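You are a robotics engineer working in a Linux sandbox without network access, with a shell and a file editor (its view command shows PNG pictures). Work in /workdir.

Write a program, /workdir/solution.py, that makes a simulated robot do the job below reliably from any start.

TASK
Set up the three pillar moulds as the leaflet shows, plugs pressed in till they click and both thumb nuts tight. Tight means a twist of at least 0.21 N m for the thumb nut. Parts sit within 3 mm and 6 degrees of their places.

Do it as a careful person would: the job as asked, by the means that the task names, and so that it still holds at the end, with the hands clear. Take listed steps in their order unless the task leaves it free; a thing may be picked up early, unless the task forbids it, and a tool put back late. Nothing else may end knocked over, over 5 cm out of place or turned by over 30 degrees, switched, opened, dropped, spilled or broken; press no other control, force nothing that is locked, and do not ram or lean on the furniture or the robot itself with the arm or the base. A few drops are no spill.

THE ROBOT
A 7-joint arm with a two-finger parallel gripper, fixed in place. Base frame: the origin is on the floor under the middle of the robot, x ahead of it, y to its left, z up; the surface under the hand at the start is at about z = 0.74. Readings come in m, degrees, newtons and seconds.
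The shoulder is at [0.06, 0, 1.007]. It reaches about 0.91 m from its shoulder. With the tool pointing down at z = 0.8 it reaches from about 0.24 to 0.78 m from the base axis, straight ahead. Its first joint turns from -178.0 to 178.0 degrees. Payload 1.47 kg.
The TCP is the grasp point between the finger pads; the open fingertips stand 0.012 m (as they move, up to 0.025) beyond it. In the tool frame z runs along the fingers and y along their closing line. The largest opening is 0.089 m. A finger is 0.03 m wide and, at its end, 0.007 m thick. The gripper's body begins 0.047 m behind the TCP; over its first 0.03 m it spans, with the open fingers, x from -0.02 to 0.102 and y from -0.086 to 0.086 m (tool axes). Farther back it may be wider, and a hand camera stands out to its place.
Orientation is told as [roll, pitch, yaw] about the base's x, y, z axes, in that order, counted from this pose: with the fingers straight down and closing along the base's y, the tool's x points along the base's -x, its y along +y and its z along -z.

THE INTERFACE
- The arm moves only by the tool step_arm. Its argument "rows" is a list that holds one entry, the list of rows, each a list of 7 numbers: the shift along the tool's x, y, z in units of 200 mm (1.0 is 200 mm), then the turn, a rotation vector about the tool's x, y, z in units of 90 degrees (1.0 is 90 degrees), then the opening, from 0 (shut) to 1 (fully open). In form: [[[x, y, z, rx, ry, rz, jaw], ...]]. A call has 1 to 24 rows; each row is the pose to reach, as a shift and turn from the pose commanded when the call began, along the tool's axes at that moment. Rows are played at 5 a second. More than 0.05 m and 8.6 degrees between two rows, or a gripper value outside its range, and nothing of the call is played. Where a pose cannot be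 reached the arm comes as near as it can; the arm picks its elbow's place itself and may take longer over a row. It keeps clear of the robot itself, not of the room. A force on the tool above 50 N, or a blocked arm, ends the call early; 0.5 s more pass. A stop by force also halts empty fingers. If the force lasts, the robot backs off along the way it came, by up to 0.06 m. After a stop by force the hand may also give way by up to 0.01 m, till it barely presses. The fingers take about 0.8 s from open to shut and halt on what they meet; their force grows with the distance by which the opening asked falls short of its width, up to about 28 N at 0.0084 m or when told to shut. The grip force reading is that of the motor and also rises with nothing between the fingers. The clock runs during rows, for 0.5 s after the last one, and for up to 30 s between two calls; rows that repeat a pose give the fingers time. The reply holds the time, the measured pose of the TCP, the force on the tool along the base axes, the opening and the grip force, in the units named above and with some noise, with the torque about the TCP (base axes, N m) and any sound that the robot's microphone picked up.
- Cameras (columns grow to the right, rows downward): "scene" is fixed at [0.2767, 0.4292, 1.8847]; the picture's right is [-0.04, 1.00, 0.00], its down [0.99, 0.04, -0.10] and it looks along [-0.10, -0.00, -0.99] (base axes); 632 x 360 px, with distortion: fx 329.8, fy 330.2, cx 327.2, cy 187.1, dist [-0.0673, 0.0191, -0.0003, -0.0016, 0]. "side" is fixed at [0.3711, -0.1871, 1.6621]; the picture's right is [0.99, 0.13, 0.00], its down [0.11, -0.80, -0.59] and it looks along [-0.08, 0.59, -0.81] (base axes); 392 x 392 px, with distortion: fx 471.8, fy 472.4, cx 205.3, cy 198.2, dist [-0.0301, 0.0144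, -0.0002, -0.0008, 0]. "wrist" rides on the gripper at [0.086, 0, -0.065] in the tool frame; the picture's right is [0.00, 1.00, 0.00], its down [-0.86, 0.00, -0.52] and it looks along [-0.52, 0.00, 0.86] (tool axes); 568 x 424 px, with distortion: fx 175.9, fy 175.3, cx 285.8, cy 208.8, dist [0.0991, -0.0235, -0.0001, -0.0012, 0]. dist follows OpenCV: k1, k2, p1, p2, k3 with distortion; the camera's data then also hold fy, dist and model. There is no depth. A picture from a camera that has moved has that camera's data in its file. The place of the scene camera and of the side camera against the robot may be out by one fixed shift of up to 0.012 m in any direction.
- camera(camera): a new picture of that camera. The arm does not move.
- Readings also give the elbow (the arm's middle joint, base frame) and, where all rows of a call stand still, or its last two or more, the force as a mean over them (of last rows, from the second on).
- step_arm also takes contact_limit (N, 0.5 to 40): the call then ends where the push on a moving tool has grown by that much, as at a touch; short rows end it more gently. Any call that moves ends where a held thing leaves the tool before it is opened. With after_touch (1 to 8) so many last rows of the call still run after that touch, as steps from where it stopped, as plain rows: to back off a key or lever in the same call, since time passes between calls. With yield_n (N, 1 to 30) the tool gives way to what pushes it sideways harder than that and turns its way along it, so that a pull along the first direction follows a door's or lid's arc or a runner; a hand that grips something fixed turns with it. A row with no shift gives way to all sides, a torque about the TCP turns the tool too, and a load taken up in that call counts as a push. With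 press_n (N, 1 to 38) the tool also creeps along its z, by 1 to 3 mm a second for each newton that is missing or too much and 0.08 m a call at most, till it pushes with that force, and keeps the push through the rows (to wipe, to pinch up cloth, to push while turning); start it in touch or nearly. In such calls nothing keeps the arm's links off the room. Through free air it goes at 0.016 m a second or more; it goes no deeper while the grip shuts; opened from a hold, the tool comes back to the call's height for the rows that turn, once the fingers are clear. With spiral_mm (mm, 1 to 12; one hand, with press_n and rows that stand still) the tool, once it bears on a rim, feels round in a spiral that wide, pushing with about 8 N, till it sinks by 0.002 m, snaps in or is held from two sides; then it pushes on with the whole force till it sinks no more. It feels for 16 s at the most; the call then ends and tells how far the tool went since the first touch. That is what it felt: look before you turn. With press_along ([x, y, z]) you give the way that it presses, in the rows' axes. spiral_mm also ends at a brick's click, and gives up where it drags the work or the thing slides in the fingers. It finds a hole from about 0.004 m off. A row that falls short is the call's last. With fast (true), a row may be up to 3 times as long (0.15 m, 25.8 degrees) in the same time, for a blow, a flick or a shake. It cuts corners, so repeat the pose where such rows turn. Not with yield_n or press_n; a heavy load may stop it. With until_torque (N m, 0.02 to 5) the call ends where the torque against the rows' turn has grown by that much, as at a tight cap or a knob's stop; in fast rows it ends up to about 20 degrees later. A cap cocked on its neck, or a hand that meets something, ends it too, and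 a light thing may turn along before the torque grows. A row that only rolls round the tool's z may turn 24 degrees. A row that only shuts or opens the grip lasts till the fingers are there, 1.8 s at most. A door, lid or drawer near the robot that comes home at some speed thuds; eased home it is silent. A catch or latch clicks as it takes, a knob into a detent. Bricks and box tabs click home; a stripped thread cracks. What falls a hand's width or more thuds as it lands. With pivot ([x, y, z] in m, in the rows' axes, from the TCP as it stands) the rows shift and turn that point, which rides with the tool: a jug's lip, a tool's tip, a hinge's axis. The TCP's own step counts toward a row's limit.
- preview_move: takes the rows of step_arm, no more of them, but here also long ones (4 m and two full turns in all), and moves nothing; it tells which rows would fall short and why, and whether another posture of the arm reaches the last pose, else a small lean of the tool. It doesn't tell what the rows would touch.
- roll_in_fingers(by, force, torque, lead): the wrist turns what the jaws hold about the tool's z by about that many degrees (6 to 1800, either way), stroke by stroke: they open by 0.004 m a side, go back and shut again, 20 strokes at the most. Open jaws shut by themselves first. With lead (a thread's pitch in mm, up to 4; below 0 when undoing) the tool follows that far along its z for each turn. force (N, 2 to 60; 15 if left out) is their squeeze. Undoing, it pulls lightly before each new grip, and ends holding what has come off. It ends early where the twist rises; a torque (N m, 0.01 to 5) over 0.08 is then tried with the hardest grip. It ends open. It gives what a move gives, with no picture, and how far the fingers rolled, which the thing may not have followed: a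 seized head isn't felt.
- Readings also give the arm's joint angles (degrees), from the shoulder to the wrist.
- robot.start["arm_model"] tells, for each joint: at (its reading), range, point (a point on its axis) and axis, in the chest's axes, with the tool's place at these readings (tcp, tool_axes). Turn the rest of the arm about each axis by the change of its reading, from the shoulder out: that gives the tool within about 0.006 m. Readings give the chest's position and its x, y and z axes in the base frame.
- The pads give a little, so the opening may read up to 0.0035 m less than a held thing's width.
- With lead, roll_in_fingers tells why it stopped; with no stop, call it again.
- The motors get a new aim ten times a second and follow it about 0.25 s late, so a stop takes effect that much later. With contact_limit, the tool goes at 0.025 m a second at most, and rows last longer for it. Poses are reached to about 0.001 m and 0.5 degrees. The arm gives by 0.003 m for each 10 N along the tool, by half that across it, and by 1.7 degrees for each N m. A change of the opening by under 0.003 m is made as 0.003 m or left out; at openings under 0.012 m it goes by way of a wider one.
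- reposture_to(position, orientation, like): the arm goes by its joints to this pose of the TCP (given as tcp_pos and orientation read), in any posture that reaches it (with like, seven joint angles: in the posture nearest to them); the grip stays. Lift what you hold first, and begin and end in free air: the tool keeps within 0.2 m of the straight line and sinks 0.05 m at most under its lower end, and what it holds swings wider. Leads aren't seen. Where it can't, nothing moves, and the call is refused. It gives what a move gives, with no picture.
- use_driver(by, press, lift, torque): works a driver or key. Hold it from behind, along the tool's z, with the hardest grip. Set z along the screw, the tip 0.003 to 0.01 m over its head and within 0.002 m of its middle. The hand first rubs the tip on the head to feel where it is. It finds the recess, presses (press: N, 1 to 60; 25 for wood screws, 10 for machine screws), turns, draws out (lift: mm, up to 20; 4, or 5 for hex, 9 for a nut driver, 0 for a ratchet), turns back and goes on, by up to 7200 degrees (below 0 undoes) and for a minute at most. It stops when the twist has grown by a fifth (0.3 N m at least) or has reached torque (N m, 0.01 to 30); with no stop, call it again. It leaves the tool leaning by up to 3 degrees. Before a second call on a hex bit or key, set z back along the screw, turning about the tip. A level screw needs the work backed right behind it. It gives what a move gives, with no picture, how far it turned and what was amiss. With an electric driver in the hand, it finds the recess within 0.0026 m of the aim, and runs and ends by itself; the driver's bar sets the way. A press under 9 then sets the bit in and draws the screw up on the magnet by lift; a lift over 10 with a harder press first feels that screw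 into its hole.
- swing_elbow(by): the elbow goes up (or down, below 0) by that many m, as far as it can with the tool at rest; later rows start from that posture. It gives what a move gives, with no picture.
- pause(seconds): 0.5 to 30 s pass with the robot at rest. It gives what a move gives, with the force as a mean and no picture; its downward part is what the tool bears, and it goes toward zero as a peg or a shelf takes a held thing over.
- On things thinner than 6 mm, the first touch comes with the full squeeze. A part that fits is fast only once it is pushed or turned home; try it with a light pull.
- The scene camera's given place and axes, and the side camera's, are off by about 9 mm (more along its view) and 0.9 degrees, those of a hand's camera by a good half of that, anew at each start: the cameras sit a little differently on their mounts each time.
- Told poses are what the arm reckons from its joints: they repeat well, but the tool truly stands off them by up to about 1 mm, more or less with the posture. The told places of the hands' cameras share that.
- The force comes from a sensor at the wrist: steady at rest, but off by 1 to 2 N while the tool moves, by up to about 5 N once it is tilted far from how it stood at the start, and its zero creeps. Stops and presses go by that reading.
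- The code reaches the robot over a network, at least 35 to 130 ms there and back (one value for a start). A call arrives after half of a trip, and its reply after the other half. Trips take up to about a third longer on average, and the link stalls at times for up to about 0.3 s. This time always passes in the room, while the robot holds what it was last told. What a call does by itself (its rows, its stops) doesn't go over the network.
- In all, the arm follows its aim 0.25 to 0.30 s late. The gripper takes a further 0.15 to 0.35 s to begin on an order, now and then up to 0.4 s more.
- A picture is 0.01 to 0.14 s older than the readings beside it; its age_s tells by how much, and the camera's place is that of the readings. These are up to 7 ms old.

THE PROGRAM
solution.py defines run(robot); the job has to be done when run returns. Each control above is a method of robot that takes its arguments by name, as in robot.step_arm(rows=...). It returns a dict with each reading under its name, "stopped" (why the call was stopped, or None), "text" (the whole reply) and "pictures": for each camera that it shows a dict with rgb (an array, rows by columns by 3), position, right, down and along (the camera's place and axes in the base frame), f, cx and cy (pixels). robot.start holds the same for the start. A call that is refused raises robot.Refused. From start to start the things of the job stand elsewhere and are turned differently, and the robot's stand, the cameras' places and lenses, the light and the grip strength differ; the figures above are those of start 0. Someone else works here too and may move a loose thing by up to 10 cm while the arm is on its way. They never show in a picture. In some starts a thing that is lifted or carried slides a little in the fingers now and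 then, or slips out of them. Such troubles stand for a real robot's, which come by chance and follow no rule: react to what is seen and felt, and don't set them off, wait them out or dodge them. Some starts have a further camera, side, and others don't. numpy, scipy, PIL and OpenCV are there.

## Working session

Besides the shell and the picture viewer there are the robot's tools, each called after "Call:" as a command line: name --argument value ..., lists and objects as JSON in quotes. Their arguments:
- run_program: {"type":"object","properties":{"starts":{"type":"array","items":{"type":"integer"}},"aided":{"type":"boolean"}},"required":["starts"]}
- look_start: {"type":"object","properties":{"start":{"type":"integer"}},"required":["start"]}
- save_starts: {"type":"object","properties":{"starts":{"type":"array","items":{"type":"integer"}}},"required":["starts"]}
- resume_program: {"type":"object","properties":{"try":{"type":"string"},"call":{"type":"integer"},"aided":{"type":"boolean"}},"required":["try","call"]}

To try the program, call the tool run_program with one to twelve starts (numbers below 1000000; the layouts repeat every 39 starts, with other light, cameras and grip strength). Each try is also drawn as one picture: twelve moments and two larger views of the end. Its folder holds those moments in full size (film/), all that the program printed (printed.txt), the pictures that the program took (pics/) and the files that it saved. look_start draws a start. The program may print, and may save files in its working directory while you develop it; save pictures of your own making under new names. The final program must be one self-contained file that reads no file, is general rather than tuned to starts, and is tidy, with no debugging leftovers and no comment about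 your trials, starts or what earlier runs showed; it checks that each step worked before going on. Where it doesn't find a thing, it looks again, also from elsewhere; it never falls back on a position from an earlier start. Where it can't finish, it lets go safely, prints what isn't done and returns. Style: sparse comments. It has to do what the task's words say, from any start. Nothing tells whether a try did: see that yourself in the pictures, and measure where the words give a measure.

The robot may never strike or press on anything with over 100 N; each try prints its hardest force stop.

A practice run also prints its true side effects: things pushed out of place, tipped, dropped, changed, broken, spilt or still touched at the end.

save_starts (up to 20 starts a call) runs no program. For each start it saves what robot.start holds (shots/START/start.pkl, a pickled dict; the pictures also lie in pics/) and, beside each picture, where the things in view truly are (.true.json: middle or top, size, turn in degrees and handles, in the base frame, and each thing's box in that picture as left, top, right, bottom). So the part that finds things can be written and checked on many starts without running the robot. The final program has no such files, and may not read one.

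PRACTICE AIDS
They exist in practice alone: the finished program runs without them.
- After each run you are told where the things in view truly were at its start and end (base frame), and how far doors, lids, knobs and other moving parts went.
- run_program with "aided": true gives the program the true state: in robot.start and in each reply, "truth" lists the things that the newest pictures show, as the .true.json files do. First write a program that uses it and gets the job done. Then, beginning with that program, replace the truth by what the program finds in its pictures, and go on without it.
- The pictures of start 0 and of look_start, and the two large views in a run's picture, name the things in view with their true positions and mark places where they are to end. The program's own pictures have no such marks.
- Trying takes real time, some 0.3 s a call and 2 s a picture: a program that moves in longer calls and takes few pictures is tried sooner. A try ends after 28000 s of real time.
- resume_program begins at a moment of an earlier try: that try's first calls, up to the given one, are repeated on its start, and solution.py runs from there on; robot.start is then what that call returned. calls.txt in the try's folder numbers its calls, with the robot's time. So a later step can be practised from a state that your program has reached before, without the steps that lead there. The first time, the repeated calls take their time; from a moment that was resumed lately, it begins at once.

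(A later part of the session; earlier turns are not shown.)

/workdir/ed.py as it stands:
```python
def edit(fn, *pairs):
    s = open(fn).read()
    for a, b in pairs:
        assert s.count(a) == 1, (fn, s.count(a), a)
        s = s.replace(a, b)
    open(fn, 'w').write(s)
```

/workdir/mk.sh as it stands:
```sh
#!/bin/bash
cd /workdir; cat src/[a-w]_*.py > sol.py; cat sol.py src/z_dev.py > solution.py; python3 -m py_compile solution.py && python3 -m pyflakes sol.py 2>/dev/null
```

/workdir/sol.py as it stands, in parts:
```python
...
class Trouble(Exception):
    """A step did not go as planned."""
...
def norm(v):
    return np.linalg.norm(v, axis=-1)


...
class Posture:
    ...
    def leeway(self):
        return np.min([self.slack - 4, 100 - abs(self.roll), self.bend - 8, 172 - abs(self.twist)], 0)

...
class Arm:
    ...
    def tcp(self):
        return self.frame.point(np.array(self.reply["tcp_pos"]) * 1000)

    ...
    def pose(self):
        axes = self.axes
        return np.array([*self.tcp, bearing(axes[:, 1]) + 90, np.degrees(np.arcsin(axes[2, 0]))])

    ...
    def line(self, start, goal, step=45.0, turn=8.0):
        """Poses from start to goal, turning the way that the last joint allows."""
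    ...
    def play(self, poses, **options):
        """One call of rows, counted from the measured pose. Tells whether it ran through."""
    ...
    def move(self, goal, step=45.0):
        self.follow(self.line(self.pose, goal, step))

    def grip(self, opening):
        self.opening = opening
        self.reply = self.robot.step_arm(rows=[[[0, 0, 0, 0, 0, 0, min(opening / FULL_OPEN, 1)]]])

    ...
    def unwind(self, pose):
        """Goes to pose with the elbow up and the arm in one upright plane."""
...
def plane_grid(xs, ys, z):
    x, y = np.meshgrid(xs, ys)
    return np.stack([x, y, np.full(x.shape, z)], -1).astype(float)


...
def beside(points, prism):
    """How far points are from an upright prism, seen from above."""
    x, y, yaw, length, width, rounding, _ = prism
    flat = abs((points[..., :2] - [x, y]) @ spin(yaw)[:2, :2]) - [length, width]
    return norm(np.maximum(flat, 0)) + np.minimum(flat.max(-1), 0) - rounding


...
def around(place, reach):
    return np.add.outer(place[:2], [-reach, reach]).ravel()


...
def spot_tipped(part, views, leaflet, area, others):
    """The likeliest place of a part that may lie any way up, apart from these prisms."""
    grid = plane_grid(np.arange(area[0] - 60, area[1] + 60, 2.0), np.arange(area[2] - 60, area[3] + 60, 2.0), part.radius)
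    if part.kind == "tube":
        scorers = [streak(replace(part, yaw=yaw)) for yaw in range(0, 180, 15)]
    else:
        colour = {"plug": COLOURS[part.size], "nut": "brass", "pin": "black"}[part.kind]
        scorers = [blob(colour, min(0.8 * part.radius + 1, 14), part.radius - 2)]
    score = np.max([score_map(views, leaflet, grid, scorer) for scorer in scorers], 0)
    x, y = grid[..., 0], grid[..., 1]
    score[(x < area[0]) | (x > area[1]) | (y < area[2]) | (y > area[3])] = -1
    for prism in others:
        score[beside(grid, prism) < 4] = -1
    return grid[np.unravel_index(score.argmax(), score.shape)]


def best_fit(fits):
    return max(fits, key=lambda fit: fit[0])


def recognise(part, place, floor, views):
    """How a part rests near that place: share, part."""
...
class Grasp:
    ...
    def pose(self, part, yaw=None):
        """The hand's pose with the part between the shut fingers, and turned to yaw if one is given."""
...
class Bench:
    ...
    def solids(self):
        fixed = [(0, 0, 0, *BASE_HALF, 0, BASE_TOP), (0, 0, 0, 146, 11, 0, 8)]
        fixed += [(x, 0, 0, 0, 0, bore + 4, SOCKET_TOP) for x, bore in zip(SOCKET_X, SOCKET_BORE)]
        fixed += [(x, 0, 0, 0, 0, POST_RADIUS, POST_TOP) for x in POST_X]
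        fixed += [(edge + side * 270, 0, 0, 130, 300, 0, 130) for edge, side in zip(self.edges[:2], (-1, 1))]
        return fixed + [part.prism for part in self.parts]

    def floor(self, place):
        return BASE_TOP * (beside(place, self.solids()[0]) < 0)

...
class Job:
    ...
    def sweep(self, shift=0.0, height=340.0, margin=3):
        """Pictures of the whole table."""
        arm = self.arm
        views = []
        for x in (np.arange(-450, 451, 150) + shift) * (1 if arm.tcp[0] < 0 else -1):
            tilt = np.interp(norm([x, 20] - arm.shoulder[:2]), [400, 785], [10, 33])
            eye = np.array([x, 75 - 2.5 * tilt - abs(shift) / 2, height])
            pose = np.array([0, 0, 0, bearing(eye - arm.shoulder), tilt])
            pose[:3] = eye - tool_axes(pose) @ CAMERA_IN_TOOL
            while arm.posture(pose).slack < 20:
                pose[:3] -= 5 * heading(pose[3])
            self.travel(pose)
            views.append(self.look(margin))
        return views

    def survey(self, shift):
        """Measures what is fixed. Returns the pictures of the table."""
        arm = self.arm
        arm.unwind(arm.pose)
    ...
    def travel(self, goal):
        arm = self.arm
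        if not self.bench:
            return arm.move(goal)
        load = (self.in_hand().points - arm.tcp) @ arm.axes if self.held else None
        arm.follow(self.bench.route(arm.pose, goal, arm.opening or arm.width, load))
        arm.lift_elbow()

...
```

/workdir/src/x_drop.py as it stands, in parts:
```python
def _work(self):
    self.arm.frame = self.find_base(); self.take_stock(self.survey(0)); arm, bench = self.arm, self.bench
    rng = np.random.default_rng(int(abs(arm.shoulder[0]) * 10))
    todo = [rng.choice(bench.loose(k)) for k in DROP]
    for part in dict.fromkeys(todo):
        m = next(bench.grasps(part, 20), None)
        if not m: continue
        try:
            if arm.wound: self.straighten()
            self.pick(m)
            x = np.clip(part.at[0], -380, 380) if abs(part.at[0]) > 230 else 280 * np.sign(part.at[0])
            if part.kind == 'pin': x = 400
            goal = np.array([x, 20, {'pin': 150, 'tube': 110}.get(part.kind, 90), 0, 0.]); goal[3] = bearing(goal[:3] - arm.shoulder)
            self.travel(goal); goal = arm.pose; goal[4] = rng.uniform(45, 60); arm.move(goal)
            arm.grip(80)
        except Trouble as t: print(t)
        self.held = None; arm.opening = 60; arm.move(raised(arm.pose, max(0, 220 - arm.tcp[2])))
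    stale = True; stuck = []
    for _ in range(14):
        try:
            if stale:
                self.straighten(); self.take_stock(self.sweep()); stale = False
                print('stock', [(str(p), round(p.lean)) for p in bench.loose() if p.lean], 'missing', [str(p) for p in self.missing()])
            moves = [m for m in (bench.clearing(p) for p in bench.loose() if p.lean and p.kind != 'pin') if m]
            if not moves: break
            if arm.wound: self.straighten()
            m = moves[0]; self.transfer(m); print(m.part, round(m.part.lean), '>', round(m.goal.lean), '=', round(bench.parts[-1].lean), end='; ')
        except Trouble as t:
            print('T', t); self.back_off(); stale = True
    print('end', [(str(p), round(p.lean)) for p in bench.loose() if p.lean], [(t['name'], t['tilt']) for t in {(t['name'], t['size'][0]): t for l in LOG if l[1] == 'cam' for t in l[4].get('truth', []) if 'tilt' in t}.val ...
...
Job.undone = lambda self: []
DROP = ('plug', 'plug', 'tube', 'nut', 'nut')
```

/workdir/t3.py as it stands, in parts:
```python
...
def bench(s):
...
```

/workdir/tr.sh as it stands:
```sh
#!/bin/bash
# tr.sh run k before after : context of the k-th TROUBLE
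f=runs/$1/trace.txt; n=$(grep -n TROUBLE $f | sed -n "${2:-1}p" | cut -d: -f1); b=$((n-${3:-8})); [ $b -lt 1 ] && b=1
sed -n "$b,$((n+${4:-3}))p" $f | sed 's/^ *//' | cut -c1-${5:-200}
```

```bash
cd /workdir && cat > /tmp/e7.py <<'EOF'
import sys, re; sys.path.insert(0, '/workdir')
from ed import edit
edit('src/e_job.py',
 ('''        if part.kind == "tube":
            place = spot_tipped(part, views, bench.leaflet, around(place, 30), [])
        share, seen = recognise(part, place, bench.floor(place), views)
        if share > 0.5:
''', '''        place = spot_tipped(part, views, bench.leaflet, around(place, 45), [other.prism for other in bench.parts])
        share, seen = recognise(part, place, bench.floor(place), views)
        if norm((seen.waist - place)[:2]) > 5:
            share, seen = best_fit([(share, seen), recognise(part, seen.waist, bench.floor(seen.waist), views)])
        if share > 0.5:
'''),
 ('''        self.travel(pose)
        arm.unwind(pose)
''', '''        try:
            self.travel(pose)
        except Trouble:
            arm.struggle(np.r_[arm.tcp[:2], pose[2], arm.pose[3:]])
            arm.struggle(np.r_[pose[:3], arm.pose[3:]])
        arm.unwind(pose)
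'''))
edit('src/a_arm.py',
 ("self.bend - 8,", "self.bend - 13,"),
 ("    def grip(self, opening):\n", '''    def struggle(self, goal):
        """Goes as near to goal as the arm's posture lets it."""
        for _ in self.line(self.pose, goal, 30):
            self.play(self.line(self.pose, goal, 30)[:1])
            if self.reply["stopped"]:
                raise Trouble(self.reply["stopped"])

    def grip(self, opening):
'''))
edit('src/x_drop.py',
 ('''            x = np.clip(part.at[0], -380, 380) if abs(part.at[0]) > 230 else 280 * np.sign(part.at[0])
            if part.kind == 'pin': x = 400
            goal = np.array([x, 20,''', '''            G = plane_grid(np.r_[-400:-250:10, 250:400:10], np.arange(-10, 100, 10), 0).reshape(-1, 3)
            x, y, _ = G[np.min([beside(G, p) for p in bench.solids() + used], 0).argmax()]; used.append((x, y, 0, 0, 0, 30, 0))
            goal = np.array([x, y,'''),
 ("    todo = [", "    used = []; todo = ["),
 ("goal[4] = rng.uniform(45, 60); arm.move(goal)", "goal[4] = -rng.uniform(45, 60); goal[3] += rng.choice([-90, 90]); goal[2] += 25; arm.move(goal)"),
 ("DROP = ('plug', 'plug', 'tube', 'nut', 'nut')", "DROP = ('tube', 'plug', 'nut')"))
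EOF
python3 /tmp/e7.py; ./mk.sh; cat sol.py src/z_dev.py src/x_drop.py > solution.py
```

```text
(no output)
```

Call:
run_program --starts '[26,28,31,32,33,34]' --aided true

```text
start 26: the program ran to its end; ended at 111 s after 63 calls; force stops 0; side effects: none; picture: runs/024_start26/film.png
truly, at the start (base frame, m): slim mould tube middle [0.105, 0.628, 0.78], turned 121.0 degrees; wick pin middle [0.531, 0.181, 0.806], turned 143.0 degrees; medium mould tube middle [0.115, 0.491, 0.78], turned -123.0 degrees; wick pin middle [0.563, 0.157, 0.806], turned 143.0 degrees; wide mould tube middle [0.141, 0.723, 0.78], turned 137.0 degrees; wick pin middle [0.595, 0.133, 0.806], turned 143.0 degrees; wick bar middle [0.499, 0.095, 0.747], turned -47.0 degrees; mould plug middle [0.237, 0.64, 0.752], turned -1.0 degrees; mould plug middle [0.192, 0.574, 0.752], turned -99.0 degrees; mould plug middle [0.193, 0.383, 0.752], turned -95.0 degrees; thumb nut middle [0.738, 0.152, 0.747], turned 111.0 degrees; thumb nut middle [0.647, 0.171, 0.747], turned 78.0 degrees; mould leaflet middle [0.469, 0.421, 0.89], turned -47.0 degrees; pin block middle [0.563, 0.158, 0.76], turned -37.0 degrees
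truly, at the end (base frame, m): 
there is no clear way for the hand
stopped in row 8: the arm was blocked; the commanded pose is now the measured one
Stopped: a pose is out of reach.
Done.
t 111 cpu 14

start 28: the program ran to its end; ended at 120 s after 66 calls; force stops 0; side effects: none; picture: runs/024_start28/film.png
truly, at the start (base frame, m): slim mould tube middle [0.488, -0.167, 0.78], turned -175.0 degrees; wick pin middle [0.476, -0.282, 0.806], turned 67.0 degrees; medium mould tube middle [0.379, 0.328, 0.78], turned -177.0 degrees; wick pin middle [0.461, -0.319, 0.806], turned 67.0 degrees; wide mould tube middle [0.464, 0.324, 0.78], turned -23.0 degrees; wick pin middle [0.445, -0.356, 0.806], turned 67.0 degrees; wick bar middle [0.363, -0.155, 0.747], turned 88.0 degrees; mould plug middle [0.405, 0.159, 0.752], turned -177.0 degrees; mould plug middle [0.473, 0.157, 0.752], turned -132.0 degrees; mould plug middle [0.384, 0.435, 0.752], turned -135.0 degrees; thumb nut middle [0.568, -0.326, 0.747], turned -79.0 degrees; thumb nut middle [0.477, -0.456, 0.747], turned 73.0 degrees; mould leaflet middle [0.594, -0.035, 0.89], turned -90.0 degrees
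truly, at the end (base frame, m): 
stopped in row 8: the arm was blocked (hand on something outside); the commanded pose is now the measured one
Stopped: stopped in row 3: the arm was blocked; the commanded pose is now the measured one.
Done.
t 120 cpu 12

start 31: the program ran to its end; ended at 73 s after 45 calls; force stops 0; side effects: none; picture: runs/024_start31/film.png
truly, at the start (base frame, m): slim mould tube middle [0.411, 0.463, 0.78], turned -150.0 degrees; wick pin middle [0.569, -0.113, 0.806], turned 56.0 degrees; medium mould tube middle [0.55, 0.258, 0.78], turned 160.0 degrees; wick pin middle [0.546, -0.146, 0.806], turned 56.0 degrees; wide mould tube middle [0.566, 0.425, 0.78], turned -168.0 degrees; wick pin middle [0.524, -0.179, 0.806], turned 56.0 degrees; wick bar middle [0.443, -0.104, 0.747], turned -81.0 degrees; mould plug middle [0.417, 0.333, 0.752], turned 179.0 degrees; mould plug middle [0.464, 0.54, 0.752], turned 48.0 degrees; mould plug middle [0.605, 0.525, 0.752], turned 177.0 degrees; thumb nut middle [0.589, -0.259, 0.747], turned -142.0 degrees; thumb nut middle [0.559, 0.101, 0.747], turned 112.0 degrees
truly, at the end (base frame, m): slim mould tube middle [0.411, 0.463, 0.78], turned -150.0 degrees; wick pin middle [0.569, -0.113, 0.806], turned 56.0 degrees; medium mould tube middle [0.559, 0.19, 0.78], turned 159.0 degrees; wick pin middle [0.546, -0.146, 0.806], turned 56.0 degrees; wide mould tube middle [0.566, 0.425, 0.78], turned -168.0 degrees; wick pin middle [0.524, -0.179, 0.806], turned 56.0 degrees; wick bar middle [0.443, -0.104, 0.747], turned -81.0 degrees; mould plug middle [0.417, 0.333, 0.752], turned 179.0 degrees; mould plug middle [0.539, 0.53, 0.752], turned 54.0 degrees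; mould plug middle [0.605, 0.525, 0.752], turned 177.0 degrees; thumb nut middle [0.589, -0.259, 0.747], turned -142.0 degrees; thumb nut middle [0.559, 0.101, 0.747], turned 112.0 degrees; blue tape gun middle [0.194, 0.784, 0.769], turned 10.0 degrees; mould leaflet middle [0.644, 0.15, 0.89], turned -90.0 degrees
the medium tube is not where it was
a pose is out of reach
Stopped: a pose is out of reach.
Done.
t 72 cpu 11

start 32: the program ran to its end; ended at 350 s after 152 calls; force stops 0; side effects: none; picture: runs/024_start32/film.png
truly, at the start (base frame, m): slim mould tube middle [0.409, 0.224, 0.78], turned -102.0 degrees; wick pin middle [0.592, 0.235, 0.806], turned 140.0 degrees; medium mould tube middle [0.287, 0.677, 0.78], turned 114.0 degrees; wick pin middle [0.623, 0.209, 0.806], turned 140.0 degrees; wide mould tube middle [0.226, 0.621, 0.78], turned -8.0 degrees; wick pin middle [0.653, 0.183, 0.806], turned 140.0 degrees; wick bar middle [0.705, 0.041, 0.747], turned 132.0 degrees; mould plug middle [0.14, 0.659, 0.752], turned -169.0 degrees; mould plug middle [0.2, 0.486, 0.752], turned -99.0 degrees; mould plug middle [0.251, 0.395, 0.752], turned 71.0 degrees; thumb nut middle [0.728, 0.109, 0.747], turned -81.0 degrees; thumb nut middle [0.766, 0.189, 0.747], turned 42.0 degrees; mould leaflet middle [0.598, 0.386, 0.89], turned -45.0 degrees
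truly, at the end (base frame, m): slim mould tube middle [0.409, 0.224, 0.78], turned -102.0 degrees; wick pin middle [0.592, 0.235, 0.806], turned 140.0 degrees; medium mould tube middle [0.201, 0.58, 0.78], turned 64.0 degrees; wick pin middle [0.623, 0.209, 0.806], turned 140.0 degrees; wide mould tube middle [0.227, 0.622, 0.78], turned -9.0 degrees; wick pin middle [0.653, 0.183, 0.806], turned 140.0 degrees; wick bar middle [0.705, 0.041, 0.747], turned 132.0 degrees; mould plug middle [0.14, 0.659, 0.752], turned -169.0 degrees; mould plug middle [0.292, 0.507, 0.752], turned -95.0 degrees; mould plug middle [0.251, 0.395, 0.752], turned 71.0 degrees; thumb nut middle [0.728, 0.109, 0.747], turned -81.0 degrees; thumb nut middle [0.099, 0.569, 0.747], turned 8.0 degrees; blue tape gun middle [-0.24, 0.585, 0.769], turned 55.0 degrees
the red plug is not where it was
stock [('nut', 180)] missing []
nut 180 > -90 = 90; nut 90 > 18 = 0; end [] []
Done.
t 349 cpu 35

start 33: the program ran to its end; ended at 71 s after 42 calls; force stops 0; side effects: none; picture: runs/024_start33/film.png
truly, at the start (base frame, m): slim mould tube middle [0.252, 0.347, 0.78], turned 41.0 degrees; wick pin middle [0.387, 0.327, 0.806], turned 156.0 degrees; medium mould tube middle [0.139, 0.75, 0.78], turned -159.0 degrees; wick pin middle [0.424, 0.31, 0.806], turned 156.0 degrees; wide mould tube middle [-0.018, 0.756, 0.78], turned 89.0 degrees; wick pin middle [0.46, 0.294, 0.806], turned 156.0 degrees; wick bar middle [0.424, 0.15, 0.747], turned -44.0 degrees; mould plug middle [0.196, 0.575, 0.752], turned 144.0 degrees; mould plug middle [0.099, 0.607, 0.752], turned 42.0 degrees; mould plug middle [0.156, 0.429, 0.752], turned -147.0 degrees; thumb nut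 middle [0.526, 0.161, 0.747], turned 54.0 degrees; thumb nut middle [0.632, 0.224, 0.747], turned -152.0 degrees; corner post middle [0.605, -0.11, 0.81], turned -45.0 degrees; pin block middle [0.424, 0.311, 0.76], turned -24.0 degrees; corner post middle [0.64, -0.145, 0.81], turned -45.0 degrees; top frame middle [0.495, -0.177, 0.746], turned -42.0 degrees
truly, at the end (base frame, m): slim mould tube middle [0.252, 0.347, 0.78], turned 41.0 degrees; wick pin middle [0.387, 0.327, 0.806], turned 156.0 degrees; medium mould tube middle [0.139, 0.75, 0.78], turned -159.0 degrees; wick pin middle [0.424, 0.31, 0.806], turned 156.0 degrees; wide mould tube middle [-0.02, 0.633, 0.766], turned 15.0 degrees; wick pin middle [0.46, 0.294, 0.806], turned 156.0 degrees; wick bar middle [0.424, 0.15, 0.747], turned -44.0 degrees; mould plug middle [0.196, 0.575, 0.752], turned 144.0 degrees; mould plug middle [0.099, 0.607, 0.752], turned 42.0 degrees; mould plug middle [0.156, 0.429, 0.752], turned -147.0 degrees; thumb nut middle [0.526, 0.161, 0.747], turned 54.0 degrees; thumb nut middle [0.632, 0.224, 0.747], turned -152.0 degrees; blue tape gun middle [-0.417, 0.692, 0.769], turned 55.0 degrees; mould leaflet middle [0.348, 0.551, 0.89], turned -45.0 degrees
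a pose is out of reach
Stopped: a pose is out of reach.
Done.
t 71 cpu 11

start 34: the program ran to its end; ended at 74 s after 43 calls; force stops 0; side effects: none; picture: runs/024_start34/film.png
truly, at the start (base frame, m): slim mould tube middle [0.023, 0.609, 0.78], turned -125.0 degrees; wick pin middle [0.397, 0.253, 0.806], turned 143.0 degrees; medium mould tube middle [0.101, 0.52, 0.78], turned -56.0 degrees; wick pin middle [0.429, 0.229, 0.806], turned 143.0 degrees; wide mould tube middle [0.139, 0.603, 0.78], turned -125.0 degrees; wick pin middle [0.46, 0.205, 0.806], turned 143.0 degrees; wick bar middle [0.43, 0.098, 0.747], turned 131.0 degrees; mould plug middle [0.137, 0.382, 0.752], turned 137.0 degrees; mould plug middle [-0.062, 0.649, 0.752], turned -12.0 degrees; mould plug middle [0.245, 0.261, 0.752], turned 80.0 degrees; thumb nut middle [0.501, 0.159, 0.747], turned -163.0 degrees; thumb nut middle [0.553, 0.212, 0.747], turned -112.0 degrees; pin block middle [0.429, 0.23, 0.76], turned -37.0 degrees; corner post middle [0.605, -0.18, 0.81], turned -45.0 degrees
truly, at the end (base frame, m): slim mould tube middle [0.022, 0.624, 0.758], turned 155.0 degrees; wick pin middle [0.397, 0.253, 0.806], turned 143.0 degrees; medium mould tube middle [0.101, 0.52, 0.78], turned -56.0 degrees; wick pin middle [0.429, 0.229, 0.806], turned 143.0 degrees; wide mould tube middle [0.139, 0.603, 0.78], turned -125.0 degrees; wick pin middle [0.46, 0.205, 0.806], turned 143.0 degrees; wick bar middle [0.43, 0.098, 0.747], turned 131.0 degrees; mould plug middle [0.137, 0.382, 0.752], turned 137.0 degrees; mould plug middle [-0.062, 0.649, 0.752], turned -12.0 degrees; mould plug middle [0.245, 0.261, 0.752], turned 80.0 degrees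; thumb nut middle [0.501, 0.159, 0.747], turned -163.0 degrees; thumb nut middle [0.553, 0.212, 0.747], turned -112.0 degrees; mould leaflet middle [0.373, 0.444, 0.89], turned -49.0 degrees
a pose is out of reach
Stopped: a pose is out of reach.
Done.
t 74 cpu 11
```

```bash
cd /workdir && for s in 26 28; do ./tr.sh 024_start$s 1 4 40 250 | grep -v "cam\|= \|> sight" | sed "s/F\[[^]]*\]//" | cut -c1-200 | head -24; echo; done; for s in 31 33; do ./tr.sh 024_start$s 1 2 40 250 | grep "^!\|TROUB" | tail -4 | sed "s/F\[[^]]*\]//"| cut -c1-220; done
```

```text
> find_base
> survey 0
!#1 t1 repo  p[143.5 -11.5 350.6 225.    0. ] w88.8  T0.00 q[  36   -2    0 -147]  
!#2 t2 repo  p[143.5 -11.5 350.6 225.    0. ] w88.8  T0.00 q[  36   -2    0 -147]  
> circle_base
.#3 t3 step  p[143.8 -20.2 350.4 225.    0. ] w88.8  q[  35   -2    0 -147]  
.#4 t5 step  p[ 39.7 -19.8 269.8 180.1  -0.1] w88.8  q[ 37   9   2 -90]  
.#6 t6 step  p[ 59.7 -19.2 185.3 180.1  -0.1] w88.8  q[ 36   8   1 -92]  
.#8 t9 step  p[  0.4 -45.1 185.   89.7   0.1] w88.8  q[32 20  5  4]  
.#10 t13 step  p[-60.5 -20.2 185.5  -0.    0.1] w88.8  q[ 28  32   3 103]  
.#12 t14 step  p[-40.  -20.4 270.1  -0.    0. ] w88.8  q[26 29  5 98]  
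.#14 t15 step  p[-46.7 -42.8 270.1   0.3   0.1] w88.8  q[27 28  7 97]  
> sweep 0
.#15 t20 step  p[-416.1  -22.4  245.1  137.7   26.8] w88.8  q[ 45  52 -24  16]  
.#17 t21 step  p[-266.5  -22.   248.   126.7   20.6] w88.8  q[27 53  9 -6]  
.#19 t23 step  p[-125.3  -23.1  253.9  112.4   16. ] w88.8  q[ 25  39  18 -14]  
.#21 t24 step  p[  6.3 -25.8 256.   95.5  14.1] w88.8  q[ 18  30  16 -13]  
.#23 t26 step  p[136.1 -25.8 254.9  78.1  14.4] w88.8  q[ 8 23 12 -9]  
.#25 t28 step  p[271.4 -23.  251.6  61.6  17.6] w88.8  q[-2 18  5 -4]  
.#27 t30 step  p[414.9 -22.  246.1  48.6  22.8] w88.8  q[-9 12 -1  1]  
> take_stock [7]

> find_base
> survey 0
!#1 t2 repo  p[-109.1   26.2  314.   -90.    -0.1] w88.8  T0.01 q[  48  -33  -10 -161]  
!#2 t3 repo  p[-109.1   26.2  313.8  269.9   -0.1] w88.8  T0.00 q[  16   -5   -2 -169]  
> circle_base
.#3 t5 step  p[-109.   -20.2  329.9  269.9   -0.1] w88.8  q[  16   -4   -2 -167]  
.#4 t8 step  p[ 39.7 -19.9 269.6 180.4   0.5] w88.8  q[  -6   -7   -2 -102]  
.#6 t9 step  p[ 60.3 -20.1 185.  179.9  -0.2] w88.8  q[  -7   -9   -4 -103]  
.#8 t13 step  p[ -0.  -44.3 184.6  89.8   0.4] w88.8  q[-19  11   6 -12]  
.#10 t16 step  p[-60.2 -20.2 184.8  -0.    0.1] w88.8  q[-33  34  15  80]  
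.#12 t18 step  p[-40.  -20.3 270.1   0.1   0.1] w88.8  q[-33  28  13  77]  
.#14 t19 step  p[-46.8 -51.2 269.9  -0.3   0.1] w88.8  q[-32  26  14  76]  
> sweep 0
.#15 t23 step  p[-410.5  -16.6  250.4  134.3   20. ] w88.8  q[ 4 40  8 -6]  
.#17 t25 step  p[-266.1  -17.7  255.2  120.5   14.2] w88.8  q[ -1  29  15 -12]  
.#19 t27 step  p[-134.3  -21.3  259.4  102.8   11. ] w88.8  q[ -8  18  12 -10]  
.#21 t28 step  p[ -8.2 -22.2 259.8  83.1  10.3] w88.8  q[-20  12   8  -7]  
.#23 t30 step  p[120.5 -19.  256.8  64.6  13.1] w88.8  q[-31   5   2  -2]  
.#25 t32 step  p[260.3 -17.4 250.5  49.   18.1] w88.8  q[-38  -2   0   1]  
.#27 t34 step  p[411.1 -16.3 244.8  38.3  24.4] w88.8  q[-43  -8   2  -1]  
> take_stock [7]

!#37 t63 step {'contact_limit': 5} p[-388.9  -20.1   72.7  144.8    0.1] w48.1  q[53  0  0 -1]  
!#40 t66 step {'contact_limit': 5} p[-389.4  -20.7   38.9  145.1    0. ] w48.1  q[53  0  0 -2]  
!#44 t71 step  p[-398.1   -1.2   92.1  152.9   -6.4] w36.7  q[ 52   1  -2 -10]  {'out of reach, approached': 'row 3 (row 3: the arm is stretched; short by 0.003 m and 10.0 degrees)'}
!#45 t72 step  p[-397.1   -1.9  105.2  152.9   -6.2] w59.6  q[ 53   0   0 -10]  {'out of reach, approached': 'row 1 (row 1: the arm is stretched; short by 0.031 m and 0.0 degrees)'}
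!#1 t1 repo  p[ 402.3 -129.2  308.4  224.2    0. ] w88.8  T0.01 q[  33  -18   -5 -163]  
!#2 t3 repo  p[ 402.3 -129.2  307.9  224.2    0. ] w88.8  T0.00 q[  17   -3   -1 -166]  
```

```bash
cd /workdir && ls && ls src && wc -l src/* && cat mk.sh && cat tr.sh
```

```text
__pycache__
a.txt
arm0.py
b.txt
bases.pkl
cache
dev.py
ed.py
exp1.py
exp2.py
exp3.py
exp4.py
exp5.py
exp6.py
exp7.py
fitbase.py
fitlib.py
fitparts.py
geo.py
lay.py
ls2.py
ls_starts.py
mk.sh
mont.py
o.png
o1.txt
o2.txt
pics
pr.sh
runs
shots
sol.py
solution.py
src
src_v1
start0
t1.py
t10.py
t11.py
t12.py
t13.py
t14.py
t2.py
t3.py
t4.py
t5.py
t6.py
t7.py
t8.py
t9.py
tr.sh
v
v1.py
x9.pkl
x_wall.py
a_arm.py
b_view.py
c_things.py
d_plan.py
e_job.py
x_drop.py
x_survey.py
z_dev.py
  297 src/a_arm.py
  243 src/b_view.py
  378 src/c_things.py
  347 src/d_plan.py
  436 src/e_job.py
   34 src/x_drop.py
   59 src/x_survey.py
   73 src/z_dev.py
 1867 total
#!/bin/bash
cd /workdir; cat src/[a-w]_*.py > sol.py; cat sol.py src/z_dev.py > solution.py; python3 -m py_compile solution.py && python3 -m pyflakes sol.py 2>/dev/null
#!/bin/bash
# tr.sh run k before after : context of the k-th TROUBLE
f=runs/$1/trace.txt; n=$(grep -n TROUBLE $f | sed -n "${2:-1}p" | cut -d: -f1); b=$((n-${3:-8})); [ $b -lt 1 ] && b=1
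sed -n "$b,$((n+${4:-3}))p" $f | sed 's/^ *//' | cut -c1-${5:-200}
```

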